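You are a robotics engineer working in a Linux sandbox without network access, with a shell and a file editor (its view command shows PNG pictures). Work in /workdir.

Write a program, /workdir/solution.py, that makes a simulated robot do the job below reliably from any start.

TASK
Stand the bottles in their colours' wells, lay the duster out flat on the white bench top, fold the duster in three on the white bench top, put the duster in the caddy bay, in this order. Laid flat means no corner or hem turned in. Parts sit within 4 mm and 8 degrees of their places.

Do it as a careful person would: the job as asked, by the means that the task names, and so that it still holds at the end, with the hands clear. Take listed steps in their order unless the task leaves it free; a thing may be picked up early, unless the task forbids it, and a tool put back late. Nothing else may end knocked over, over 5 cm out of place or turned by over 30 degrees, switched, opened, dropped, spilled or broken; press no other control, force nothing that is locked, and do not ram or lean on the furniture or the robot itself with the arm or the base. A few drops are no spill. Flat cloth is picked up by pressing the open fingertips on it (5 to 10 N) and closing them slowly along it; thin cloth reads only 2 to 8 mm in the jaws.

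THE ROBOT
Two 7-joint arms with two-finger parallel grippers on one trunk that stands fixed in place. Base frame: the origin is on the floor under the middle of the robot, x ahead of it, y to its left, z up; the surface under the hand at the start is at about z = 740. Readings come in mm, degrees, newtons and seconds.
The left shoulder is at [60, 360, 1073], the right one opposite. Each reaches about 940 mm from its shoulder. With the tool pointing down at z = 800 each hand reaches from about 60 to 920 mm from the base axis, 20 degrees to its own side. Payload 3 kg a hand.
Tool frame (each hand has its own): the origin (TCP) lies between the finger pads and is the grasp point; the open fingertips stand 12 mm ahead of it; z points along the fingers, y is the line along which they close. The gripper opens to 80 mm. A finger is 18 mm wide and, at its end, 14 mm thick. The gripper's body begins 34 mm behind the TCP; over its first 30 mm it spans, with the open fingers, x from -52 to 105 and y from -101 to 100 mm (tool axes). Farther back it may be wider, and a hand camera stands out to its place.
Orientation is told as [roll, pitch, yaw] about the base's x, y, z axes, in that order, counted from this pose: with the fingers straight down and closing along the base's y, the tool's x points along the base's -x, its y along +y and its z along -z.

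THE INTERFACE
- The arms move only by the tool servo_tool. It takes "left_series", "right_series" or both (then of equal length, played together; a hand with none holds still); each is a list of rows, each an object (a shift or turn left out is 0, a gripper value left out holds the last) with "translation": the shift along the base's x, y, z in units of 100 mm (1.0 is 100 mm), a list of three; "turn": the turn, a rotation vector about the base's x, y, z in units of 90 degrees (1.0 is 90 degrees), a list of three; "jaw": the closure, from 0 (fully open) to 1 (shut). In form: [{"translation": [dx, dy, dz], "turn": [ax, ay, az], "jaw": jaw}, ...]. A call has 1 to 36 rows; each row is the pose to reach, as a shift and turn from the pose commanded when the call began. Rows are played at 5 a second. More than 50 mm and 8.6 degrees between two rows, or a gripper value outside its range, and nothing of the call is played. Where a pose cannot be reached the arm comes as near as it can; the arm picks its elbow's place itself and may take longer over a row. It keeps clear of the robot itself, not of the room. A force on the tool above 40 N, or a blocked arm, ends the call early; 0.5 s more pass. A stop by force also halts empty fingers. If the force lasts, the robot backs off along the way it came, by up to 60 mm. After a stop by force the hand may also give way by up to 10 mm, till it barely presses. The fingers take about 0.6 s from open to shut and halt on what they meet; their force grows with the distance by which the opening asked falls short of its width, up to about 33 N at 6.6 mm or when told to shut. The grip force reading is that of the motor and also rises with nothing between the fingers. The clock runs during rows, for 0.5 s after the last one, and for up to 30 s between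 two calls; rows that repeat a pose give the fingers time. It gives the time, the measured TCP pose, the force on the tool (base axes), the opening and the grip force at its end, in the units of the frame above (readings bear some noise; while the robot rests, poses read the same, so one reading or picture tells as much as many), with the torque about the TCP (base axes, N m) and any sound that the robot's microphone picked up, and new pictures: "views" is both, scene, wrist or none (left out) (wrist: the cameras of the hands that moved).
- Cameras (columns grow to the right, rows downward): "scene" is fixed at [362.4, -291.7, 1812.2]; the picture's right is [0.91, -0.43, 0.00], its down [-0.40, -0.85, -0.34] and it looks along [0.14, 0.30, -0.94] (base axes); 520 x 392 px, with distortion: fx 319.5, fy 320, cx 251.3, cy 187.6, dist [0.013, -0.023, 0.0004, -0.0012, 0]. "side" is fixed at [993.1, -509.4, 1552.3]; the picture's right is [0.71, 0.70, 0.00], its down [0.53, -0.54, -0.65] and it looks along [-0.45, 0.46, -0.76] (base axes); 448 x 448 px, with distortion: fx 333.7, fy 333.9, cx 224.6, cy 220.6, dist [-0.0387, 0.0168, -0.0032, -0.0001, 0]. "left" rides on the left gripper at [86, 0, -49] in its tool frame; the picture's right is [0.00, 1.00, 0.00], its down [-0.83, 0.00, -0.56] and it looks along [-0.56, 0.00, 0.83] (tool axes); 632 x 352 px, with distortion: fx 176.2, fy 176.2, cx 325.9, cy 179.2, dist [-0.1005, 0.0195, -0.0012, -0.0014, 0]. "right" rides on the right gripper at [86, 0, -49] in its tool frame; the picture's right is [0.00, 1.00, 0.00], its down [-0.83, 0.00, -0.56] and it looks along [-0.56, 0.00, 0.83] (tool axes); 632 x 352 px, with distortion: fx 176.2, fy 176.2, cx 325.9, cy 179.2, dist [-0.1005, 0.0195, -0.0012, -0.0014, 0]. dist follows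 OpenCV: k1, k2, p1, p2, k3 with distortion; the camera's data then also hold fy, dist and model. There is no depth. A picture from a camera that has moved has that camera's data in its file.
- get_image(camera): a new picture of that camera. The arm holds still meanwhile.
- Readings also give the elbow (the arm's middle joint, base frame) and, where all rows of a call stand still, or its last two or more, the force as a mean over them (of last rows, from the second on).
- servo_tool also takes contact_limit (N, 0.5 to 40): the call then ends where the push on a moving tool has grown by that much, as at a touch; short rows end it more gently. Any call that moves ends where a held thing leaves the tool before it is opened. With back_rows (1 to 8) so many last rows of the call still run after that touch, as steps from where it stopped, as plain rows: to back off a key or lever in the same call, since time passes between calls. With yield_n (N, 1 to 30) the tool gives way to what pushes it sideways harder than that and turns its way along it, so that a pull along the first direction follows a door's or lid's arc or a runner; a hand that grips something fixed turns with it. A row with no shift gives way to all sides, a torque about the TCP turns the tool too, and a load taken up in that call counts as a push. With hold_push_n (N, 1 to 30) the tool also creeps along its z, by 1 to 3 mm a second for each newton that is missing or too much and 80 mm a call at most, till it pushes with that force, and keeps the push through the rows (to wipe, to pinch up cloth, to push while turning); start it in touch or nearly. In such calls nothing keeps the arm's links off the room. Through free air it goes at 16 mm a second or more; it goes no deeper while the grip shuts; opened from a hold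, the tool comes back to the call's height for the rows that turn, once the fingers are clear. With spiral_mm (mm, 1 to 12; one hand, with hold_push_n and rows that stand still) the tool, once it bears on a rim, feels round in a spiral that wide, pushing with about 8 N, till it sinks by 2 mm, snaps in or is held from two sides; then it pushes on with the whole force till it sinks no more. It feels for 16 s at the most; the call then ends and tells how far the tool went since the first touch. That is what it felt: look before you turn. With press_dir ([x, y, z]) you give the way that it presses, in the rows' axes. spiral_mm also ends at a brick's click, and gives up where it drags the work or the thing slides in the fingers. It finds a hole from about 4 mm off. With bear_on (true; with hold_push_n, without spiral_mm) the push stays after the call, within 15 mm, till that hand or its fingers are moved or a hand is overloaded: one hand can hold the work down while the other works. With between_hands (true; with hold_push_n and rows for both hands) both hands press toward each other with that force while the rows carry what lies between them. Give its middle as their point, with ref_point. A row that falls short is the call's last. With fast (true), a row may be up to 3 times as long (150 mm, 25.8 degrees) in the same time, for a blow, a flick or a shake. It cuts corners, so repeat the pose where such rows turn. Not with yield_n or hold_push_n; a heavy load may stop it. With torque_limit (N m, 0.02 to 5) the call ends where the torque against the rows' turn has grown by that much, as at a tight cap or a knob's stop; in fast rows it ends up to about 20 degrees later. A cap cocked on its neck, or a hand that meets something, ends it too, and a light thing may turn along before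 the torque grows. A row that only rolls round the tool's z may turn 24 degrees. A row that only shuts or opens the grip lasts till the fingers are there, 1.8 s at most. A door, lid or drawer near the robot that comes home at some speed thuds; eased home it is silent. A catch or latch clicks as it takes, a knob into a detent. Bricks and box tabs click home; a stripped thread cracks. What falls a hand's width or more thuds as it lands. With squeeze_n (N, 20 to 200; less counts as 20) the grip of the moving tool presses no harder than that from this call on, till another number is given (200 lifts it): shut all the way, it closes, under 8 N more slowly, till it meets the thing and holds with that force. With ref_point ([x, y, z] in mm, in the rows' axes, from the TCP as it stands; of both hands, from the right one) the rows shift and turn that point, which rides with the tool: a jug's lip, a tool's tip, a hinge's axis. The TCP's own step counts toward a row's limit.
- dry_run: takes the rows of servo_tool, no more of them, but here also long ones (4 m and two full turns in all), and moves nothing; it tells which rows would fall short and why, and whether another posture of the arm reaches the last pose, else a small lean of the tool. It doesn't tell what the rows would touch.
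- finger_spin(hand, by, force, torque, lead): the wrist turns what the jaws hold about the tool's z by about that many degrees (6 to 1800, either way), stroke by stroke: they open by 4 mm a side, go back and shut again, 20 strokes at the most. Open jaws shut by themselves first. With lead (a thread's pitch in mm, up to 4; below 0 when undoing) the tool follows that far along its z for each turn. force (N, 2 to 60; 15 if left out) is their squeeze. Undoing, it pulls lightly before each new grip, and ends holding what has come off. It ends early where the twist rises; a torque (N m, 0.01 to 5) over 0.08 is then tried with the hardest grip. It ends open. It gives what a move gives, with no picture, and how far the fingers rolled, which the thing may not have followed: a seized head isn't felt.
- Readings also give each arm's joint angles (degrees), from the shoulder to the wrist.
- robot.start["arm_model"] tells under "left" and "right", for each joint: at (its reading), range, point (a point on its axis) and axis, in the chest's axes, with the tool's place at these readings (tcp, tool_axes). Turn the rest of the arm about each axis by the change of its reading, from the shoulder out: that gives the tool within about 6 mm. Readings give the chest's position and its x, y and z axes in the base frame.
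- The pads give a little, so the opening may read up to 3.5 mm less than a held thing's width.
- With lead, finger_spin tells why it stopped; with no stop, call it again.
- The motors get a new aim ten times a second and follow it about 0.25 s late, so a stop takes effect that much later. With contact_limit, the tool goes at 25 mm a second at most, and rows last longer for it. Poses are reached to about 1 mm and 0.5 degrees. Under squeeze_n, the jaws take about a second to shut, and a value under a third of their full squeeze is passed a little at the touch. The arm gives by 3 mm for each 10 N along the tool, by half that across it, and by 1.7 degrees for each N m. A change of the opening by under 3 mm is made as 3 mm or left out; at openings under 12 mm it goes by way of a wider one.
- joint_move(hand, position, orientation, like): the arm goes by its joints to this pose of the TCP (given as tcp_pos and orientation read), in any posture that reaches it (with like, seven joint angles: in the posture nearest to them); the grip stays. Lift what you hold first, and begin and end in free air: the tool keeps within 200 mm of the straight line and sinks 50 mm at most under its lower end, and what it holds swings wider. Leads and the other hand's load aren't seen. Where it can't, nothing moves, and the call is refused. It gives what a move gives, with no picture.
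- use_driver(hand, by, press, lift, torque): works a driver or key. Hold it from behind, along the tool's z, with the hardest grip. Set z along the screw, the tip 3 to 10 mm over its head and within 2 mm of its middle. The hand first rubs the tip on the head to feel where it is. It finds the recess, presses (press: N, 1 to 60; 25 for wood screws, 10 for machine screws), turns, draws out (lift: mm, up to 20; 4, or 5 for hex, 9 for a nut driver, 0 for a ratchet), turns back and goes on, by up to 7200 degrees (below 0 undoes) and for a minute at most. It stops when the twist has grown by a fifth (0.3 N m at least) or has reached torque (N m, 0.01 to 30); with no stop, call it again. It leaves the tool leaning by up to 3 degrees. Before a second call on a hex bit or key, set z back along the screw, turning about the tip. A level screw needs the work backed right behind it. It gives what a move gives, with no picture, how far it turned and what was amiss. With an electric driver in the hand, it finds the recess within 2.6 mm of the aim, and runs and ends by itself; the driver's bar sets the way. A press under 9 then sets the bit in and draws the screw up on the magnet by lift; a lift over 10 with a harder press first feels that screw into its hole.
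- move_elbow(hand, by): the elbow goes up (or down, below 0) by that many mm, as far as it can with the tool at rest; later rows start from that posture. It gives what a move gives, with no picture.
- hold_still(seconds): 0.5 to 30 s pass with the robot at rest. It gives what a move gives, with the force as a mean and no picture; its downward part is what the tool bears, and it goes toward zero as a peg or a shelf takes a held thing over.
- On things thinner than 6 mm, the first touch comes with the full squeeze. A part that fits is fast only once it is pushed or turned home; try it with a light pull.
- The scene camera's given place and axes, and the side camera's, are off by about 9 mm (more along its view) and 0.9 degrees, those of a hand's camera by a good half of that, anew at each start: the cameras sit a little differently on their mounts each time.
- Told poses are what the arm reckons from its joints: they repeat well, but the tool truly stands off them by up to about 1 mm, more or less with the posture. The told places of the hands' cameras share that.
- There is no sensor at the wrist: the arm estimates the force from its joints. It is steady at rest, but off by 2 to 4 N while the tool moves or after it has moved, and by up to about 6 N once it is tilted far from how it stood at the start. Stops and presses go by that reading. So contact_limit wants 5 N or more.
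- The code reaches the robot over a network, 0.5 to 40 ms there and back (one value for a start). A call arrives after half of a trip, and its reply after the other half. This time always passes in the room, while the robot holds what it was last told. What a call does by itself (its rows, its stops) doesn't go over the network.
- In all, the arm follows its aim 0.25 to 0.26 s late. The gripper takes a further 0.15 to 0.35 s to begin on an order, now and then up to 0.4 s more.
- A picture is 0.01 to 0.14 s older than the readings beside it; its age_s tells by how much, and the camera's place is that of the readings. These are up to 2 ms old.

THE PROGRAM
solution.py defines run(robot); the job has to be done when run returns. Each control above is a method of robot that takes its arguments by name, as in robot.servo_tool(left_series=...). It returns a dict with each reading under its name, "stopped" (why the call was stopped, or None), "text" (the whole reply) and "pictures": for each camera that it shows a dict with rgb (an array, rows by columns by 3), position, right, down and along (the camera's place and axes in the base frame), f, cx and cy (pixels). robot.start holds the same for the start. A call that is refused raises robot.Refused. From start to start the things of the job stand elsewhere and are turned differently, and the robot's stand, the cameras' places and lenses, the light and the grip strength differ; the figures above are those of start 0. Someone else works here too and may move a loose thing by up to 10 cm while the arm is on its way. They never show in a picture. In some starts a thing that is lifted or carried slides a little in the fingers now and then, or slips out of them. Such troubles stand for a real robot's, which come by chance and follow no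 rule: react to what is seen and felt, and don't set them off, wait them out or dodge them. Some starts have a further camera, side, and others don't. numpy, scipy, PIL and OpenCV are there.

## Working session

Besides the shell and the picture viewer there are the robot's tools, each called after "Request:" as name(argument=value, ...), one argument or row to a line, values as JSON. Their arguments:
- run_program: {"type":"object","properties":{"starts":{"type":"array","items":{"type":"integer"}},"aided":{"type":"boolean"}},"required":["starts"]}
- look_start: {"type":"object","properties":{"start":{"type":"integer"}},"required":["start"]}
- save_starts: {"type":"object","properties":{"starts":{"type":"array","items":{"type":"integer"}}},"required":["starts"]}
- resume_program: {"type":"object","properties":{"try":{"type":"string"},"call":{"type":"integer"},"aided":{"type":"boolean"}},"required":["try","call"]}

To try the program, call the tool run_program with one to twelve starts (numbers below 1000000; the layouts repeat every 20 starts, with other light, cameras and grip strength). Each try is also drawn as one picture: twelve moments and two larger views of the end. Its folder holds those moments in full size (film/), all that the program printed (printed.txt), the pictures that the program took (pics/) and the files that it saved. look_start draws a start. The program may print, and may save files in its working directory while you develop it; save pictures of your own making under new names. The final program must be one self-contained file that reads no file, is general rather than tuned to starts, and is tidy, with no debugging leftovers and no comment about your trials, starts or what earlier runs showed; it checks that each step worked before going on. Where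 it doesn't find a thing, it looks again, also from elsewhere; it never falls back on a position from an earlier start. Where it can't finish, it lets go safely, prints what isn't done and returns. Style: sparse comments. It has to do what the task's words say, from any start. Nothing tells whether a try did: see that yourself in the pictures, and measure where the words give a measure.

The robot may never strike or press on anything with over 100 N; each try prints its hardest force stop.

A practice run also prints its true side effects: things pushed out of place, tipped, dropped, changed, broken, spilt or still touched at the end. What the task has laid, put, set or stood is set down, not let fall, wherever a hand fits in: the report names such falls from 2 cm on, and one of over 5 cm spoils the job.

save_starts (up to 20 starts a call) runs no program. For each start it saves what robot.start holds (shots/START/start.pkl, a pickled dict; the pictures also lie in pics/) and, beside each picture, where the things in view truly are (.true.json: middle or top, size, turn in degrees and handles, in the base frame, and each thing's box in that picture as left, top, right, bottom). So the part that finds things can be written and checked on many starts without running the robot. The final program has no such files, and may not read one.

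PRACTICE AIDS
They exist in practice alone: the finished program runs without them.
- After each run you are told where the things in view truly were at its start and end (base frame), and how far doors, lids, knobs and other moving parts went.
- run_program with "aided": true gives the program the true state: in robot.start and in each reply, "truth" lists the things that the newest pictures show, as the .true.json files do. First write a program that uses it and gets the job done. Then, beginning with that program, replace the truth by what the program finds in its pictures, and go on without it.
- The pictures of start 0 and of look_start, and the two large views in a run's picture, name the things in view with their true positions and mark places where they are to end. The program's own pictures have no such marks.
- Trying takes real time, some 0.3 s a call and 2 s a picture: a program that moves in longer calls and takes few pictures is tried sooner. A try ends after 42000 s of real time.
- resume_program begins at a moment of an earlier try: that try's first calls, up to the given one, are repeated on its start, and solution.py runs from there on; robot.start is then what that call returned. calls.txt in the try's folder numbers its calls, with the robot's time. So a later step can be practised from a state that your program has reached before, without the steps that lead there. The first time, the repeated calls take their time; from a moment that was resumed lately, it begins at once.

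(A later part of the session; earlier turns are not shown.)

Request:
run_program(
  starts=[43,44,47,48,49,50,51,53,55,56,58,59],
  aided=true,
)

```text
start 43: the program ran to its end; ended at 496 s after 204 calls; force stops 0; side effects: none; picture: runs/033_start43/film.png
truly, at the start (base frame, mm): glass cleaner bottle middle [555.0, 366.0, 818.0], turned 119.0 degrees; bath cleaner bottle middle [463.0, 292.0, 818.0], turned 82.0 degrees; wood polish bottle middle [276.0, 349.0, 818.0], turned 154.0 degrees; air freshener bottle middle [640.0, 155.0, 818.0], turned -7.0 degrees; duster middle [385.0, 106.0, 755.0], its own corners [[400.0, 152.0, 742.0], [493.0, 65.0, 742.0], [396.0, -5.0, 759.0], [280.0, 101.0, 750.0]], 41% lying open; white bench top top [595.0, -100.0, 740.0], turned -90.0 degrees; caddy bay top [425.0, -363.0, 744.0], turned -90.0 degrees; caddy leaflet middle [768.0, -122.0, 873.0], turned -101.0 degrees
truly, at the end (base frame, mm): glass cleaner bottle middle [541.0, -474.0, 822.0], turned 117.0 degrees; bath cleaner bottle middle [463.0, -475.0, 822.0], turned 81.0 degrees; wood polish bottle middle [387.0, -474.0, 822.0], turned 153.0 degrees; air freshener bottle middle [309.0, -475.0, 822.0], turned -9.0 degrees; duster middle [420.0, -363.0, 753.0], its own corners [[555.0, -336.0, 764.0], [542.0, -383.0, 765.0], [290.0, -381.0, 752.0], [305.0, -341.0, 773.0]], 34% lying open; white bench top top [595.0, -100.0, 740.0], turned -90.0 degrees; caddy bay top [425.0, -363.0, 744.0], turned -90.0 degrees; caddy middle [425.0, -400.0, 767.0], turned -90.0 degrees
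seated 4 calls 95; L96 200x185 o=0.43/0.41 c3 k216 b1 z47; DRAG L109 250x206 o=0.58/0.56 c3 k207 b0 z45; FLIP L125 273x226 o=0.89/0.88 c4 k262 b0 z29; SAME L139 272x245 o=0.99/0.98 c4 k0 b0 z15; SMOOTH L154 274x249 o=1.01/1.0 c4 k0 b0 z11; FOLD L166 282x167 o=0.66/0.65 c4 k267 b0 z20; flap 74.0 FOLD L178 291x88 o=0.37/0.36 c4 k537 b0 z31; flap 58.0 STOW L182 292x88 o=0.37/0.36 c4 k539 b0 z31; BAY [-3. 10.] [-7.  9.] 268x88 a7 0.34; BAY [-1.  1.] [-5.  0.] 270x89 a3 0.34; real 947

start 44: the program ran to its end; ended at 1168 s after 484 calls; force stops 0; side effects: none; picture: runs/033_start44/film.png
truly, at the start (base frame, mm): glass cleaner bottle middle [560.0, 253.0, 818.0], turned 144.0 degrees; bath cleaner bottle middle [679.0, 150.0, 818.0], turned -29.0 degrees; wood polish bottle middle [772.0, 218.0, 818.0], turned 73.0 degrees; air freshener bottle middle [655.0, 430.0, 818.0], turned 36.0 degrees; duster middle [534.0, 66.0, 754.0], its own corners [[572.0, 70.0, 742.0], [622.0, -21.0, 742.0], [483.0, -46.0, 744.0], [437.0, 151.0, 742.0]], 49% lying open; white bench top top [745.0, -100.0, 740.0], turned -90.0 degrees; caddy bay top [575.0, -363.0, 744.0], turned -90.0 degrees; caddy middle [575.0, -400.0, 767.0], turned -90.0 degrees
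truly, at the end (base frame, mm): glass cleaner bottle middle [690.0, -473.0, 822.0], turned 144.0 degrees; bath cleaner bottle middle [612.0, -474.0, 822.0], turned -27.0 degrees; wood polish bottle middle [536.0, -474.0, 822.0], turned 72.0 degrees; air freshener bottle middle [458.0, -475.0, 822.0], turned 36.0 degrees; duster middle [574.0, -363.0, 756.0], its own corners [[449.0, -320.0, 753.0], [466.0, -349.0, 762.0], [701.0, -387.0, 756.0], [705.0, -333.0, 773.0]], 33% lying open; white bench top top [745.0, -100.0, 740.0], turned -90.0 degrees; caddy bay top [575.0, -363.0, 744.0], turned -90.0 degrees; caddy middle [575.0, -400.0, 767.0], turned -90.0 degrees
seated 4 calls 107; L108 216x208 o=0.50/0.49 c3 k142 b1 z47; FLIP L125 251x237 o=0.79/0.78 c4 k410 b0 z21; SAME !! Retry  in carry:1200 call 134
L141 247x234 o=0.76/0.73 c4 k390 b0 z26; SAME L159 257x253 o=0.89/0.87 c4 k240 b1 z26; FLIP !! Retry  in take:1177 call 161
L166 258x252 o=0.88/0.87 c4 k237 b1 z26; FLIP L180 269x250 o=1.00/0.98 c4 k0 b0 z16; SAME L195 267x248 o=0.99/0.97 c4 k0 b0 z15; SMOOTH L208 266x253 o=0.97/0.96 c4 k0 b0 z14; SAME L224 266x248 o=0.98/0.98 c4 k0 b0 z14; SMOOTH L237 269x247 o=0.97/0.97 c4 k0 b0 z11; SAME L252 266x247 o=0.97/0.96 c4 k61 b0 z19; SMOOTH L266 272x248 o=0.98/0.97 c4 k0 b0 z12; FLIP L281 269x249 o=0.99/0.98 c4 k0 b0 z21; SMOOTH L294 269x250 o=0.99/0.98 c4 k0 b1 z22; SAME !! Retry  in carry:1200 call 302
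L310 274x214 o=0.81/0.81 c4 k136 b1 z28; FLIP L325 273x220 o=0.88/0.87 c4 k252 b0 z22; SAME L339 269x244 o=0.97/0.97 c4 k11 b1 z14; SMOOTH L353 272x249 o=0.98/0.97 c4 k0 b1 z13; SAME L367 270x247 o=0.97/0.98 c4 k9 b1 z11; SMOOTH L380 267x249 o=0.99/0.98 c4 k5 b1 z10; FLIP !! Retry  in carry:1200 call 388
L394 263x256 o=0.97/0.95 c4 k36 b2 z15; SMOOTH L408 271x249 o=0.99/0.99 c4 k0 b1 z11; SMOOTH L421 271x247 o=0.98/0.98 c4 k0 b1 z10; SMOOTH L436 275x247 o=0.97/0.97 c4 k0 b0 z8; FOLD L448 276x166 o=0.63/0.63 c4 k257 b0 z46; flap 63.0 FOLD L459 287x82 o=0.33/0.32 c4 k282 b1 z35; flap 70.0 STOW L463 288x81 o=0.33/0.32 c4 k269 b1 z35; BAY [ -8. -25.] [ -8. -24.] 269x92 a169 0.33; BAY [ 1. -0.] [-1. -1.] 267x90 a0 0.33; real 2509

start 47: the program ran to its end; ended at 536 s after 250 calls; force stops 0; side effects: none; picture: runs/033_start47/film.png
truly, at the start (base frame, mm): glass cleaner bottle middle [438.0, 410.0, 818.0], turned -13.0 degrees; bath cleaner bottle middle [643.0, 189.0, 818.0], turned -6.0 degrees; wood polish bottle middle [559.0, 279.0, 818.0], turned 169.0 degrees; air freshener bottle middle [523.0, 370.0, 818.0], turned 148.0 degrees; duster middle [409.0, 160.0, 755.0], its own corners [[436.0, 164.0, 742.0], [506.0, 81.0, 742.0], [346.0, 51.0, 742.0], [302.0, 247.0, 742.0]], 49% lying open; white bench top top [645.0, 0.0, 740.0], turned -90.0 degrees; caddy bay top [475.0, -263.0, 744.0], turned -90.0 degrees; caddy middle [475.0, -300.0, 767.0], turned -90.0 degrees
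truly, at the end (base frame, mm): glass cleaner bottle middle [590.0, -373.0, 822.0], turned -9.0 degrees; bath cleaner bottle middle [513.0, -374.0, 822.0], turned -9.0 degrees; wood polish bottle middle [436.0, -374.0, 822.0], turned 171.0 degrees; air freshener bottle middle [359.0, -374.0, 822.0], turned 152.0 degrees; duster middle [469.0, -271.0, 753.0], its own corners [[343.0, -281.0, 768.0], [360.0, -215.0, 776.0], [612.0, -236.0, 752.0], [590.0, -278.0, 758.0]], 36% lying open; white bench top top [645.0, 0.0, 740.0], turned -90.0 degrees; caddy bay top [475.0, -263.0, 744.0], turned -90.0 degrees; caddy middle [475.0, -300.0, 767.0], turned -90.0 degrees
seated 4 calls 117; L118 222x202 o=0.49/0.49 c4 k159 b2 z46; DRAG L137 264x240 o=0.75/0.74 c3 k138 b0 z33; FLIP L152 275x226 o=0.89/0.89 c4 k154 b0 z32; SAME L167 273x246 o=0.99/0.98 c4 k0 b0 z18; SMOOTH L184 273x250 o=1.01/0.99 c4 k0 b0 z19; FOLD L196 279x162 o=0.66/0.66 c4 k262 b0 z21; flap 76.0 FOLD L209 293x83 o=0.32/0.3 c4 k272 b1 z39; flap 67.0 STOW L213 291x83 o=0.32/0.3 c4 k273 b1 z39; BAY [ -1. -12.] [ -6. -15.] 266x95 a176 0.35; BAY [ 0. -6.] [ -6. -11.] 266x95 a175 0.36; BAY [ 0. -5.] [ -6. -11.] 266x95 a174 0.36; BAY [-0. -3.] [-7. -8.] 267x96 a175 0.36; real 1031

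start 48: the program ran to its end; ended at 585 s after 249 calls; force stops 0; side effects: none; picture: runs/033_start48/film.png
truly, at the start (base frame, mm): glass cleaner bottle middle [546.0, 294.0, 818.0], turned -12.0 degrees; bath cleaner bottle middle [801.0, 349.0, 818.0], turned -156.0 degrees; wood polish bottle middle [567.0, 383.0, 818.0], turned 20.0 degrees; air freshener bottle middle [677.0, 252.0, 818.0], turned 51.0 degrees; duster middle [573.0, 108.0, 755.0], its own corners [[589.0, 142.0, 742.0], [671.0, 48.0, 742.0], [567.0, -18.0, 742.0], [459.0, 121.0, 748.0]], 44% lying open; white bench top top [795.0, -100.0, 740.0], turned -90.0 degrees; caddy bay top [625.0, -363.0, 744.0], turned -90.0 degrees; caddy middle [625.0, -400.0, 767.0], turned -90.0 degrees
truly, at the end (base frame, mm): glass cleaner bottle middle [742.0, -473.0, 822.0], turned -9.0 degrees; bath cleaner bottle middle [664.0, -474.0, 822.0], turned -153.0 degrees; wood polish bottle middle [587.0, -473.0, 822.0], turned 26.0 degrees; air freshener bottle middle [509.0, -474.0, 822.0], turned 45.0 degrees; duster middle [624.0, -368.0, 754.0], its own corners [[749.0, -375.0, 756.0], [529.0, -367.0, 765.0], [504.0, -314.0, 755.0], [741.0, -310.0, 752.0]], 37% lying open; white bench top top [795.0, -100.0, 740.0], turned -90.0 degrees; caddy bay top [625.0, -362.0, 744.0], turned -90.0 degrees; caddy middle [625.0, -400.0, 767.0], turned -90.0 degrees
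seated 4 calls 117; L118 198x189 o=0.44/0.43 c3 k269 b0 z48; DRAG L131 251x212 o=0.65/0.63 c4 k228 b0 z45; FLIP !! Retry  in carry:1200 call 139
L147 262x221 o=0.74/0.72 c4 k227 b0 z50; FLIP L163 249x245 o=0.89/0.88 c4 k230 b0 z22; SAME L178 268x248 o=0.99/0.98 c4 k0 b0 z18; SMOOTH L191 270x250 o=1.01/1.0 c4 k0 b0 z16; FOLD L203 256x176 o=0.66/0.66 c4 k239 b0 z21; flap 83.0 FOLD L214 268x88 o=0.33/0.32 c4 k246 b1 z29; flap 78.0 STOW L218 268x88 o=0.33/0.32 c4 k245 b2 z29; BAY [-26. -13.] [-26. -19.] 255x106 a172 0.35; BAY [-7. -4.] [-7. -9.] 253x105 a177 0.37; BAY [-0.  0.] [-1. -5.] 253x105 a180 0.37; real 1132

start 49: the program ran to its end; ended at 452 s after 193 calls; force stops 0; side effects: none; picture: runs/033_start49/film.png
truly, at the start (base frame, mm): glass cleaner bottle middle [586.0, -53.0, 818.0], turned -8.0 degrees; bath cleaner bottle middle [655.0, 85.0, 818.0], turned -100.0 degrees; wood polish bottle middle [423.0, 304.0, 818.0], turned 22.0 degrees; air freshener bottle middle [597.0, 226.0, 818.0], turned -107.0 degrees; duster middle [386.0, 21.0, 756.0], its own corners [[416.0, 23.0, 745.0], [482.0, -56.0, 742.0], [348.0, -88.0, 742.0], [286.0, 74.0, 748.0]], 45% lying open; white bench top top [645.0, -150.0, 740.0], turned -90.0 degrees; caddy bay top [475.0, -413.0, 744.0], turned -90.0 degrees; caddy middle [475.0, -450.0, 767.0], turned -90.0 degrees; caddy leaflet middle [846.0, -229.0, 873.0], turned -90.0 degrees
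truly, at the end (base frame, mm): glass cleaner bottle middle [590.0, -522.0, 822.0], turned -9.0 degrees; bath cleaner bottle middle [514.0, -523.0, 822.0], turned -99.0 degrees; wood polish bottle middle [437.0, -523.0, 822.0], turned 25.0 degrees; air freshener bottle middle [358.0, -523.0, 822.0], turned -107.0 degrees; duster middle [471.0, -419.0, 753.0], its own corners [[611.0, -396.0, 765.0], [597.0, -449.0, 760.0], [346.0, -420.0, 769.0], [351.0, -369.0, 760.0]], 34% lying open; white bench top top [645.0, -150.0, 740.0], turned -90.0 degrees; caddy bay top [475.0, -413.0, 744.0], turned -90.0 degrees; caddy middle [475.0, -450.0, 767.0], turned -90.0 degrees
seated 4 calls 70; L71 217x189 o=0.47/0.45 c3 k244 b0 z50; DRAG L84 267x237 o=0.72/0.71 c3 k129 b0 z35; FLIP L99 270x227 o=0.88/0.89 c4 k258 b0 z29; SAME L113 271x245 o=0.98/0.98 c4 k0 b1 z16; SMOOTH L126 272x248 o=1.00/1.0 c4 k0 b0 z13; FOLD !! Retry  in carry:1200 call 132
L137 270x248 o=0.98/0.99 c4 k0 b0 z13; FOLD L149 277x162 o=0.65/0.65 c4 k264 b0 z29; flap 76.0 FOLD L160 289x85 o=0.34/0.33 c4 k439 b2 z31; flap 65.0 STOW L164 290x86 o=0.34/0.33 c4 k377 b2 z31; BAY [ -5. -15.] [-10. -19.] 275x91 a171 0.33; BAY [ -4. -14.] [-10. -18.] 275x89 a171 0.34; BAY [-1. -2.] [-5. -7.] 274x87 a178 0.34; real 915

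start 50: the program ran to its end; ended at 541 s after 220 calls; force stops 0; side effects: none; picture: runs/033_start50/film.png
truly, at the start (base frame, mm): glass cleaner bottle middle [549.0, 233.0, 818.0], turned -3.0 degrees; bath cleaner bottle middle [698.0, -36.0, 818.0], turned 138.0 degrees; wood polish bottle middle [590.0, 145.0, 818.0], turned -68.0 degrees; air freshener bottle middle [676.0, 134.0, 818.0], turned -109.0 degrees; duster middle [468.0, 105.0, 755.0], its own corners [[498.0, 113.0, 742.0], [571.0, 31.0, 742.0], [429.0, -8.0, 742.0], [361.0, 152.0, 747.0]], 46% lying open; white bench top top [695.0, -150.0, 740.0], turned -90.0 degrees; caddy bay top [525.0, -413.0, 744.0], turned -90.0 degrees; caddy middle [525.0, -450.0, 767.0], turned -90.0 degrees
truly, at the end (base frame, mm): glass cleaner bottle middle [640.0, -523.0, 822.0], turned -5.0 degrees; bath cleaner bottle middle [564.0, -523.0, 822.0], turned 145.0 degrees; wood polish bottle middle [486.0, -522.0, 822.0], turned -70.0 degrees; air freshener bottle middle [410.0, -521.0, 822.0], turned -111.0 degrees; duster middle [524.0, -412.0, 754.0], its own corners [[397.0, -424.0, 762.0], [397.0, -371.0, 762.0], [655.0, -366.0, 756.0], [643.0, -421.0, 764.0]], 33% lying open; white bench top top [695.0, -150.0, 740.0], turned -90.0 degrees; caddy bay top [526.0, -411.0, 744.0], turned -90.0 degrees; caddy middle [525.0, -449.0, 767.0], turned -90.0 degrees
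#16 t=42.7 r3 [ 567.5 -281.4  895.9][-1. 14. -9.] F[-0.  1. -0.] w=0.0 q3=4 SLIP
!! Retry  in shift:899 call 16
#104 t=214.9 r5 [ 408.5 -454.6  942.7][-0.  0.  0.] F[ 1. -1.  0.] w=1.4 q3=22 SLIP
!! Retry  in shift:899 call 104
seated 4 calls 112; L113 218x196 o=0.48/0.46 c3 k283 b1 z47; DRAG L129 267x242 o=0.76/0.75 c3 k183 b0 z35; FLIP L144 279x223 o=0.89/0.87 c4 k263 b0 z25; SAME L158 274x246 o=0.99/0.98 c4 k0 b0 z18; SMOOTH L173 272x250 o=1.01/1.0 c4 k0 b0 z12; FOLD L184 276x161 o=0.66/0.66 c4 k260 b0 z19; flap 76.0 FOLD L195 292x83 o=0.33/0.32 c4 k314 b2 z30; flap 66.0 STOW L199 292x83 o=0.33/0.32 c4 k316 b1 z30; BAY [-3.  5.] [-3.  3.] 267x88 a4 0.33; BAY [-1.  3.] [-1. -0.] 267x88 a1 0.33; real 1015

start 51: the program ran to its end; ended at 1123 s after 481 calls; force stops 0; side effects: none; picture: runs/033_start51/film.png
truly, at the start (base frame, mm): glass cleaner bottle middle [327.0, 363.0, 818.0], turned -76.0 degrees; bath cleaner bottle middle [502.0, 230.0, 818.0], turned 71.0 degrees; wood polish bottle middle [530.0, 332.0, 818.0], turned -161.0 degrees; air freshener bottle middle [447.0, 352.0, 818.0], turned -42.0 degrees; duster middle [334.0, 175.0, 754.0], its own corners [[361.0, 176.0, 742.0], [434.0, 99.0, 742.0], [267.0, 57.0, 742.0], [236.0, 226.0, 749.0]], 48% lying open; white bench top top [595.0, 0.0, 740.0], turned -90.0 degrees; caddy bay top [425.0, -263.0, 744.0], turned -90.0 degrees; caddy leaflet middle [757.0, -30.0, 873.0], turned -102.0 degrees; caddy middle [425.0, -300.0, 767.0], turned -90.0 degrees
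truly, at the end (base frame, mm): glass cleaner bottle middle [542.0, -372.0, 822.0], turned -79.0 degrees; bath cleaner bottle middle [464.0, -373.0, 822.0], turned 71.0 degrees; wood polish bottle middle [387.0, -373.0, 822.0], turned -160.0 degrees; air freshener bottle middle [310.0, -373.0, 822.0], turned -44.0 degrees; duster middle [424.0, -265.0, 757.0], its own corners [[300.0, -282.0, 765.0], [317.0, -231.0, 786.0], [554.0, -224.0, 751.0], [515.0, -255.0, 754.0]], 30% lying open; white bench top top [595.0, 0.0, 740.0], turned -90.0 degrees; caddy bay top [425.0, -262.0, 744.0], turned -90.0 degrees; caddy middle [425.0, -300.0, 767.0], turned -90.0 degrees
seated 4 calls 97; L98 219x201 o=0.50/0.48 c3 k214 b1 z47; DRAG L115 268x243 o=0.73/0.72 c3 k118 b0 z36; FLIP L129 280x223 o=0.90/0.87 c4 k195 b0 z27; SAME L143 279x242 o=0.94/0.9 c4 k43 b0 z26; SMOOTH L157 272x250 o=0.96/0.95 c4 k0 b0 z27; SMOOTH L174 277x250 o=1.01/1.0 c4 k0 b0 z12; FOLD !! Retry  in fold:1342 call 175
L176 277x250 o=1.01/1.0 c4 k0 b0 z12; FOLD !! Retry  in fold:1342 call 177
L178 277x250 o=1.01/1.0 c4 k0 b0 z12; FOLD !! Retry  in fold:1342 call 179
L180 277x250 o=1.01/1.0 c4 k0 b0 z12; FOLD !! Retry  in fold:1342 call 181
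L182 277x251 o=1.01/1.0 c4 k0 b0 z12; !! Retry  in repeat:1117 call 182
L183 276x250 o=1.01/1.0 c4 k0 b0 z12; SMOOTH L197 275x251 o=1.02/1.0 c4 k0 b0 z12; FOLD !! Retry  in fold:1342 call 198
L199 275x251 o=1.01/1.0 c4 k0 b0 z12; FOLD !! Retry  in fold:1342 call 200
L201 275x251 o=1.02/1.0 c4 k0 b0 z12; FOLD !! Retry  in fold:1342 call 202
L203 274x251 o=1.01/1.0 c4 k0 b0 z12; FOLD !! Retry  in fold:1342 call 204
L205 274x251 o=1.02/1.0 c4 k0 b0 z12; !! Retry  in repeat:1117 call 205
L206 274x251 o=1.01/1.0 c4 k0 b0 z12; SMOOTH L218 275x251 o=1.02/1.0 c4 k0 b0 z11; FOLD L231 278x164 o=0.67/0.65 c4 k256 b0 z24; flap 77.0 FOLD #238 t=526.1 l17 [380.2 230.9 807.4][-84.   0.  26.] F[-2. -1.  1.] w=3.0 q3=-7 r17 [399.9   0.6 808.5][ 94.  -0. -26.] F[ 1. -1.  2.] w=0.8 q3=17 SLIP
!! Retry  in carry:1200 call 238
L243 282x95 o=0.39/0.39 c4 k450 b0 z26; !! Retry  in repeat:1117 call 243
L244 281x95 o=0.39/0.39 c4 k517 b0 z26; SAME L259 277x97 o=0.38/0.38 c4 k387 b0 z25; SAME L274 278x97 o=0.38/0.38 c4 k440 b0 z26; SAME L290 278x98 o=0.38/0.38 c4 k341 b0 z25; FLIP L305 282x110 o=0.38/0.37 c4 k155 b1 z35; FLIP L321 272x154 o=0.47/0.45 c4 k343 b0 z34; DRAG L334 272x159 o=0.48/0.47 c4 k332 b0 z34; SAME L349 265x196 o=0.45/0.43 c4 k225 b2 z41; FLIP !! Retry  in carry:1200 call 356
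L361 264x195 o=0.46/0.46 c4 k223 b1 z37; FLIP L376 283x191 o=0.73/0.7 c4 k452 b1 z27; SAME !! Retry  in press:1187 call 382
L385 283x190 o=0.73/0.7 c4 k487 b1 z27; SAME L403 286x208 o=0.84/0.8 c4 k235 b0 z27; FLIP L418 273x249 o=1.00/0.98 c4 k0 b0 z20; SMOOTH L432 272x246 o=0.98/0.97 c4 k0 b0 z19; FOLD L443 280x159 o=0.64/0.64 c4 k263 b0 z21; flap 78.0 FOLD L454 292x82 o=0.33/0.32 c4 k271 b1 z30; flap 71.0 STOW L458 292x82 o=0.33/0.32 c4 k186 b1 z30; BAY [-7. -2.] [-8. -4.] 254x81 a179 0.3; BAY [-0. -1.] [-1. -2.] 253x82 a179 0.3; real 2622

start 53: the program ran to its end; ended at 1098 s after 457 calls; force stops 1, the hardest at 40 N; side effects: none; picture: runs/033_start53/film.png
truly, at the start (base frame, mm): glass cleaner bottle middle [394.0, 397.0, 818.0], turned 15.0 degrees; bath cleaner bottle middle [486.0, 406.0, 818.0], turned 85.0 degrees; wood polish bottle middle [738.0, 207.0, 818.0], turned -18.0 degrees; air freshener bottle middle [596.0, 270.0, 818.0], turned -74.0 degrees; duster middle [362.0, 47.0, 755.0], its own corners [[392.0, 46.0, 743.0], [452.0, -39.0, 744.0], [336.0, -47.0, 742.0], [262.0, 98.0, 751.0]], 44% lying open; white bench top top [595.0, -100.0, 740.0], turned -90.0 degrees; caddy bay top [425.0, -363.0, 744.0], turned -90.0 degrees; caddy leaflet middle [738.0, -209.0, 873.0], turned -82.0 degrees; caddy middle [425.0, -400.0, 767.0], turned -90.0 degrees
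truly, at the end (base frame, mm): glass cleaner bottle middle [541.0, -474.0, 822.0], turned 15.0 degrees; bath cleaner bottle middle [465.0, -473.0, 822.0], turned 84.0 degrees; wood polish bottle middle [387.0, -473.0, 822.0], turned -18.0 degrees; air freshener bottle middle [309.0, -475.0, 822.0], turned -74.0 degrees; duster middle [421.0, -368.0, 753.0], its own corners [[540.0, -397.0, 754.0], [315.0, -391.0, 764.0], [316.0, -310.0, 760.0], [548.0, -349.0, 765.0]], 35% lying open; white bench top top [595.0, -100.0, 740.0], turned -90.0 degrees; caddy bay top [425.0, -363.0, 744.0], turned -90.0 degrees; caddy middle [425.0, -400.0, 767.0], turned -90.0 degrees
seated 4 calls 107; L108 218x181 o=0.47/0.44 c3 k203 b0 z49; DRAG L119 249x202 o=0.58/0.56 c3 k222 b0 z46; FLIP L135 248x234 o=0.81/0.79 c4 k141 b1 z26; SAME L149 269x250 o=0.99/0.97 c4 k0 b0 z34; SMOOTH L163 270x248 o=0.99/0.98 c4 k0 b0 z25; FOLD L174 258x163 o=0.61/0.6 c4 k235 b0 z30; flap 64.0 !! Retry  in fold:1352 call 174
L175 258x163 o=0.60/0.6 c4 k236 b0 z30; !! Retry  in repeat:1117 call 175
L176 257x162 o=0.60/0.6 c4 k231 b0 z30; SAME L190 254x240 o=0.89/0.88 c4 k240 b1 z15; FLIP L204 252x244 o=0.90/0.87 c4 k213 b0 z25; SAME L219 267x249 o=0.99/0.98 c4 k0 b0 z17; SMOOTH L233 269x249 o=1.00/0.98 c4 k0 b1 z14; SMOOTH L247 273x249 o=0.99/0.98 c4 k0 b0 z14; SAME !! Retry  in carry:1200 call 256
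L267 272x198 o=0.76/0.74 c5 k179 b0 z28; SAME L282 282x230 o=0.93/0.91 c4 k86 b0 z26; FLIP L297 271x249 o=1.00/0.99 c4 k0 b0 z14; SMOOTH L311 272x250 o=1.01/0.99 c4 k0 b0 z13; SAME L325 272x248 o=1.00/0.99 c4 k41 b0 z15; SMOOTH L342 273x251 o=1.00/0.99 c4 k0 b0 z14; SAME L356 273x246 o=0.99/0.99 c4 k0 b0 z14; SMOOTH L371 271x250 o=0.98/0.97 c4 k0 b0 z14; SAME L388 269x248 o=0.98/0.97 c4 k0 b0 z15; SMOOTH L403 272x250 o=1.00/0.99 c4 k0 b0 z13; FOLD L414 259x180 o=0.67/0.66 c4 k242 b0 z21; flap 81.0 FOLD L425 269x86 o=0.33/0.31 c4 k256 b0 z36; flap 72.0 STOW L429 269x85 o=0.33/0.31 c4 k172 b0 z36; BAY [ -5. -12.] [-16.  -8.] 278x109 a177 0.34; BAY [-2. -2.] [-6. -7.] 251x101 a174 0.35; BAY [-2. -1.] [-5. -6.] 253x103 a176 0.35; real 2447

start 55: the program ran to its end; ended at 553 s after 239 calls; force stops 0; side effects: none; picture: runs/033_start55/film.png
truly, at the start (base frame, mm): glass cleaner bottle middle [630.0, 417.0, 818.0], turned -8.0 degrees; bath cleaner bottle middle [709.0, 202.0, 818.0], turned 172.0 degrees; wood polish bottle middle [492.0, 295.0, 818.0], turned -65.0 degrees; air freshener bottle middle [401.0, 354.0, 818.0], turned -165.0 degrees; duster middle [420.0, 162.0, 755.0], its own corners [[451.0, 169.0, 742.0], [526.0, 97.0, 742.0], [404.0, 49.0, 743.0], [309.0, 189.0, 748.0]], 46% lying open; white bench top top [645.0, -50.0, 740.0], turned -90.0 degrees; caddy bay top [475.0, -313.0, 744.0], turned -90.0 degrees; caddy middle [475.0, -350.0, 767.0], turned -90.0 degrees; caddy leaflet middle [837.0, -136.0, 873.0], turned -100.0 degrees
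truly, at the end (base frame, mm): glass cleaner bottle middle [591.0, -424.0, 822.0], turned -9.0 degrees; bath cleaner bottle middle [513.0, -424.0, 822.0], turned 171.0 degrees; wood polish bottle middle [436.0, -424.0, 822.0], turned -63.0 degrees; air freshener bottle middle [359.0, -425.0, 822.0], turned -27.0 degrees; duster middle [471.0, -316.0, 753.0], its own corners [[606.0, -287.0, 768.0], [604.0, -329.0, 763.0], [346.0, -339.0, 764.0], [356.0, -286.0, 768.0]], 34% lying open; white bench top top [645.0, -50.0, 740.0], turned -90.0 degrees; caddy bay top [475.0, -313.0, 744.0], turned -90.0 degrees; caddy middle [475.0, -350.0, 767.0], turned -90.0 degrees
#51 t=99.7 l2 [593.6  86.4 891.9][ 1. -8. -7.] F[-1.  0. -2.] w=0.0 q3=14 SLIP
!! Retry  in shift:899 call 51
#65 t=135.1 r13 [ 412.2 -122.4  885.7][-0. -0.  0.] F[0. 1. 0.] w=0.0 q3=17 SLIP
!! Retry  in shift:899 call 65
seated 4 calls 136; L137 212x191 o=0.48/0.46 c3 k234 b0 z51; FLIP L154 273x227 o=0.90/0.89 c4 k257 b0 z20; SAME L168 273x248 o=1.00/0.98 c4 k0 b0 z19; SMOOTH L182 273x250 o=1.01/0.99 c4 k0 b0 z15; FOLD L194 279x163 o=0.67/0.66 c4 k254 b0 z22; flap 73.0 FOLD L206 287x87 o=0.36/0.34 c4 k490 b0 z25; flap 64.0 STOW L210 288x87 o=0.36/0.34 c4 k470 b0 z25; BAY [-4. -2.] [-6. -2.] 272x95 a4 0.34; BAY [-4. -2.] [-5. -3.] 272x94 a4 0.34; BAY [-2. -2.] [-4. -2.] 273x93 a3 0.34; real 1002

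start 56: the program ran to its end; ended at 493 s after 209 calls; force stops 0; side effects: none; picture: runs/033_start56/film.png
truly, at the start (base frame, mm): glass cleaner bottle middle [380.0, 334.0, 818.0], turned -148.0 degrees; bath cleaner bottle middle [619.0, 225.0, 818.0], turned 110.0 degrees; wood polish bottle middle [470.0, 312.0, 818.0], turned -44.0 degrees; air freshener bottle middle [874.0, 231.0, 818.0], turned 177.0 degrees; duster middle [454.0, 60.0, 755.0], its own corners [[477.0, 62.0, 742.0], [545.0, -25.0, 742.0], [403.0, -46.0, 755.0], [353.0, 121.0, 748.0]], 45% lying open; white bench top top [695.0, -100.0, 740.0], turned -90.0 degrees; caddy bay top [525.0, -363.0, 744.0], turned -90.0 degrees; caddy middle [525.0, -400.0, 767.0], turned -90.0 degrees; caddy leaflet middle [899.0, -192.0, 873.0], turned -75.0 degrees
truly, at the end (base frame, mm): glass cleaner bottle middle [639.0, -474.0, 822.0], turned -149.0 degrees; bath cleaner bottle middle [563.0, -474.0, 822.0], turned 110.0 degrees; wood polish bottle middle [486.0, -474.0, 822.0], turned -44.0 degrees; air freshener bottle middle [409.0, -474.0, 822.0], turned 178.0 degrees; duster middle [525.0, -367.0, 755.0], its own corners [[400.0, -379.0, 762.0], [402.0, -328.0, 777.0], [650.0, -319.0, 754.0], [638.0, -365.0, 762.0]], 33% lying open; white bench top top [695.0, -100.0, 740.0], turned -90.0 degrees; caddy bay top [525.0, -363.0, 744.0], turned -90.0 degrees; caddy middle [525.0, -400.0, 767.0], turned -90.0 degrees
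seated 4 calls 96; L97 206x202 o=0.47/0.45 c3 k224 b1 z48; DRAG L110 266x215 o=0.65/0.63 c3 k240 b0 z39; FLIP L124 278x223 o=0.89/0.87 c4 k261 b0 z26; SAME L139 275x248 o=1.00/1.0 c4 k0 b0 z16; SMOOTH L152 273x250 o=1.01/1.0 c4 k0 b0 z16; FOLD L164 277x162 o=0.66/0.66 c4 k260 b0 z17; flap 79.0 FOLD L176 289x85 o=0.33/0.32 c4 k268 b0 z30; flap 66.0 STOW L180 289x85 o=0.33/0.32 c4 k261 b0 z30; BAY [-13.  11.] [-11.   5.] 260x90 a2 0.32; BAY [1. 3.] [ 0. -3.] 259x91 a0 0.32; BAY [ 1. -1.] [-0. -4.] 258x93 a1 0.33; real 981

start 58: the program ran to its end; ended at 1843 s after 786 calls; force stops 0; side effects: none; picture: runs/033_start58/film.png
truly, at the start (base frame, mm): glass cleaner bottle middle [457.0, 200.0, 818.0], turned -142.0 degrees; bath cleaner bottle middle [670.0, 401.0, 818.0], turned -149.0 degrees; wood polish bottle middle [527.0, 292.0, 818.0], turned 136.0 degrees; air freshener bottle middle [653.0, 237.0, 818.0], turned 63.0 degrees; duster middle [353.0, 86.0, 753.0], its own corners [[397.0, 83.0, 743.0], [440.0, -5.0, 742.0], [279.0, -34.0, 742.0], [263.0, 164.0, 742.0]], 52% lying open; white bench top top [595.0, -100.0, 740.0], turned -90.0 degrees; caddy bay top [425.0, -363.0, 744.0], turned -90.0 degrees; caddy leaflet middle [747.0, -106.0, 873.0], turned -104.0 degrees; caddy middle [425.0, -400.0, 767.0], turned -90.0 degrees
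truly, at the end (base frame, mm): glass cleaner bottle middle [540.0, -473.0, 822.0], turned -142.0 degrees; bath cleaner bottle middle [463.0, -473.0, 822.0], turned -153.0 degrees; wood polish bottle middle [386.0, -473.0, 822.0], turned 135.0 degrees; air freshener bottle middle [308.0, -474.0, 822.0], turned 63.0 degrees; duster middle [448.0, -46.0, 743.0], its own corners [[508.0, -211.0, 746.0], [291.0, -123.0, 749.0], [390.0, 121.0, 742.0], [568.0, -2.0, 759.0]], 94% lying open; white bench top top [595.0, -100.0, 740.0], turned -90.0 degrees; caddy bay top [425.0, -363.0, 744.0], turned -90.0 degrees; caddy leaflet middle [780.0, -115.0, 873.0], turned -102.0 degrees
8/0.99 c4 k0 b0 z18; SMOOTH L240 271x251 o=1.01/1.0 c4 k0 b0 z15; FOLD L251 266x175 o=0.64/0.64 c5 k245 b0 z29; flap 42.0 !! Retry  in fold:1352 call 251
L252 266x175 o=0.64/0.64 c4 k245 b0 z29; !! Retry  in repeat:1117 call 252
L253 266x176 o=0.64/0.64 c4 k242 b0 z29; SAME L267 261x253 o=0.92/0.9 c4 k170 b0 z28; FLIP L281 250x243 o=0.89/0.89 c4 k223 b0 z20; SAME L295 265x250 o=0.98/0.98 c4 k0 b0 z15; SMOOTH L308 271x250 o=0.98/0.98 c4 k0 b0 z12; FOLD L320 256x179 o=0.66/0.66 c4 k243 b0 z26; flap 74.0 FOLD L331 269x95 o=0.36/0.33 c4 k195 b1 z33; flap 84.0 STOW L335 269x95 o=0.36/0.33 c4 k184 b1 z33; BAY [-27.  -2.] [-37.   8.] 370x122 a3 0.32; !! Retry  in centre:1387 call 348
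L352 361x123 o=0.55/0.33 c5 k400 b0 z60; !! Retry  in repeat:1117 call 352
L354 360x123 o=0.55/0.33 c5 k375 b0 z60; DRAG FETCH L371 246x97 o=0.33/0.31 c4 k190 b0 z44; FLIP !! Retry  in take:1177 call 374
L380 247x97 o=0.34/0.31 c4 k216 b0 z44; SAME L399 265x101 o=0.35/0.34 c4 k452 b0 z28; DRAG L412 265x103 o=0.36/0.36 c4 k532 b0 z26; SAME L427 277x95 o=0.36/0.35 c6 k284 b2 z30; FLIP L442 316x137 o=0.44/0.44 c4 k455 b2 z23; DRAG L455 316x139 o=0.44/0.44 c4 k457 b2 z23; SAME L469 248x213 o=0.72/0.71 c4 k229 b1 z30; SAME L483 265x249 o=0.96/0.95 c4 k0 b1 z15; SMOOTH L497 263x253 o=0.97/0.96 c4 k0 b2 z11; SAME L511 267x247 o=0.97/0.97 c4 k0 b1 z12; SMOOTH L527 267x248 o=0.94/0.93 c4 k0 b1 z11; FLIP L541 268x244 o=0.95/0.94 c4 k66 b0 z29; SMOOTH L556 260x254 o=0.92/0.91 c4 k31 b0 z24; DRAG L570 265x247 o=0.93/0.93 c4 k0 b0 z18; SMOOTH L585 268x250 o=0.99/0.99 c4 k0 b1 z9; SAME L599 255x252 o=0.91/0.89 c4 k244 b1 z26; FLIP L613 250x247 o=0.89/0.88 c4 k224 b0 z20; SAME #620 t=1451.8 l2 [331.2  81.5 764.8][-86.   0.   0.] F[-0. -1.  1.] w=4.3 q3=30 r2 [ 348.  -117.1  765.4][98. -0.  0.] F[-1. -0. -0.] w=0.5 q3=21 SLIP
!! Retry  in carry:1200 call 620
L625 252x234 o=0.86/0.86 c4 k208 b0 z20; SAME L641 251x241 o=0.88/0.86 c4 k235 b1 z26; SAME L658 247x242 o=0.87/0.87 c4 k264 b2 z30; SAME L674 249x242 o=0.87/0.89 c4 k235 b0 z24; FLIP L690 247x247 o=0.88/0.86 c4 k229 b0 z27; FLIP L707 271x248 o=0.97/0.95 c4 k29 b0 z24; SMOOTH L721 273x242 o=0.91/0.9 c4 k0 b0 z16; SAME L737 270x243 o=0.95/0.94 c4 k0 b1 z26; SMOOTH L753 270x242 o=0.93/0.92 c4 k0 b0 z24; SMOOTH L769 269x244 o=0.95/0.95 c4 k0 b0 z23; DRAG L782 267x245 o=0.95/0.94 c4 k0 b0 z23; SAME !! Retry  in take:1177 call 784
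!! Failed the duster could not be laid flat in lay_flat:1334 call 786
failed the duster could not be laid flat
real 4234

start 59: the program ran to its end; ended at 2230 s after 900 calls; force stops 3, the hardest at 53 N; side effects: none; picture: runs/033_start59/film.png
truly, at the start (base frame, mm): glass cleaner bottle middle [584.0, 275.0, 818.0], turned -162.0 degrees; bath cleaner bottle middle [512.0, 158.0, 818.0], turned -90.0 degrees; wood polish bottle middle [609.0, 151.0, 818.0], turned -92.0 degrees; air freshener bottle middle [386.0, 244.0, 818.0], turned -123.0 degrees; duster middle [388.0, 73.0, 756.0], its own corners [[420.0, 82.0, 742.0], [492.0, 2.0, 742.0], [363.0, -29.0, 750.0], [285.0, 121.0, 745.0]], 45% lying open; white bench top top [645.0, -100.0, 740.0], turned -90.0 degrees; caddy bay top [475.0, -363.0, 744.0], turned -90.0 degrees; caddy leaflet middle [794.0, -153.0, 873.0], turned -78.0 degrees; caddy middle [475.0, -400.0, 767.0], turned -90.0 degrees
truly, at the end (base frame, mm): glass cleaner bottle middle [592.0, -473.0, 822.0], turned -160.0 degrees; bath cleaner bottle middle [513.0, -473.0, 822.0], turned -90.0 degrees; wood polish bottle middle [437.0, -474.0, 822.0], turned -93.0 degrees; air freshener bottle middle [359.0, -474.0, 822.0], turned -123.0 degrees; duster middle [422.0, 5.0, 760.0], its own corners [[369.0, 37.0, 761.0], [362.0, -11.0, 747.0], [361.0, 14.0, 755.0], [368.0, -11.0, 749.0]], 17% lying open; white bench top top [645.0, -100.0, 740.0], turned -90.0 degrees; caddy bay top [475.0, -363.0, 744.0], turned -90.0 degrees
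48 o=0.96/0.96 c4 k0 b0 z13; FLIP L408 267x250 o=0.99/0.98 c4 k0 b0 z23; SMOOTH L423 270x248 o=1.00/0.99 c4 k0 b0 z21; FOLD !! Retry  in take:1177 call 425
L429 270x248 o=0.99/0.99 c4 k0 b0 z21; FOLD !! Retry  in take:1177 call 431
L435 270x248 o=1.00/0.99 c4 k0 b0 z21; FOLD !! Retry  in take:1177 call 437
L442 270x248 o=1.00/0.99 c4 k0 b0 z21; FOLD L454 261x160 o=0.60/0.61 c4 k137 b0 z30; flap 8.0 !! Retry  in fold:1352 call 454
L455 261x160 o=0.60/0.61 c4 k136 b0 z30; !! Retry  in repeat:1117 call 455
L456 261x160 o=0.60/0.61 c4 k153 b0 z30; SAME L471 266x248 o=0.99/0.98 c4 k0 b0 z11; SMOOTH L487 268x248 o=0.99/1.0 c4 k0 b0 z11; SAME L501 265x250 o=0.98/0.98 c4 k0 b0 z12; SMOOTH L516 268x249 o=0.98/0.98 c4 k0 b0 z12; FOLD L527 262x161 o=0.61/0.6 c4 k242 b1 z41; flap 12.0 !! Retry  in fold:1352 call 527
L528 262x161 o=0.60/0.6 c4 k242 b1 z41; !! Retry  in repeat:1117 call 528
L529 262x161 o=0.60/0.6 c4 k243 b1 z41; SAME L543 265x252 o=0.97/0.97 c4 k68 b0 z16; SMOOTH L560 271x247 o=0.92/0.92 c4 k50 b0 z15; FLIP !! Retry  in carry:1200 call 570
L580 268x245 o=0.94/0.94 c4 k31 b0 z19; SMOOTH L596 260x256 o=0.93/0.94 c4 k0 b0 z12; SMOOTH L610 272x246 o=0.98/0.98 c4 k0 b0 z8; DRAG FETCH L621 151x125 o=0.22/0.2 c4 k227 b1 z59; FETCH L633 158x110 o=0.20/0.18 c5 k184 b0 z52; DRAG L644 161x112 o=0.20/0.19 c4 k253 b0 z51; FETCH L654 149x131 o=0.23/0.21 c4 k230 b0 z53; DRAG L667 146x130 o=0.23/0.22 c4 k225 b1 z45; FETCH L679 147x138 o=0.22/0.21 c4 k222 b2 z50; DRAG L690 141x138 o=0.22/0.21 c4 k215 b3 z44; FETCH L700 143x138 o=0.23/0.22 c3 k268 b1 z50; DRAG !! Retry  in carry:1200 call 707
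L711 142x139 o=0.22/0.22 c3 k275 b1 z51; DRAG L724 141x139 o=0.23/0.22 c3 k246 b1 z49; FETCH L734 137x136 o=0.22/0.21 c3 k271 b1 z51; DRAG L747 141x139 o=0.23/0.22 c3 k293 b1 z50; FETCH L757 141x139 o=0.22/0.21 c3 k301 b0 z54; DRAG L770 142x140 o=0.22/0.21 c3 k295 b1 z53; FETCH L781 138x121 o=0.20/0.19 c4 k239 b1 z54; DRAG L796 145x125 o=0.22/0.2 c3 k250 b1 z52; FETCH L806 142x111 o=0.20/0.19 c4 k311 b2 z57; DRAG L819 139x116 o=0.20/0.2 c4 k278 b1 z57; FETCH L829 139x113 o=0.19/0.19 c4 k326 b1 z66; DRAG L842 141x113 o=0.20/0.19 c5 k326 b2 z61; FETCH L854 139x101 o=0.18/0.17 c3 k321 b1 z52; DRAG !! Retry  in carry:1200 call 861
L865 141x102 o=0.19/0.18 c4 k322 b2 z54; DRAG L879 137x105 o=0.19/0.18 c4 k322 b1 z54; FETCH L891 141x93 o=0.17/0.17 c4 k267 b1 z52; DRAG !! Failed the duster could not be laid flat in lay_flat:1334 call 900
failed the duster could not be laid flat
real 5100
```

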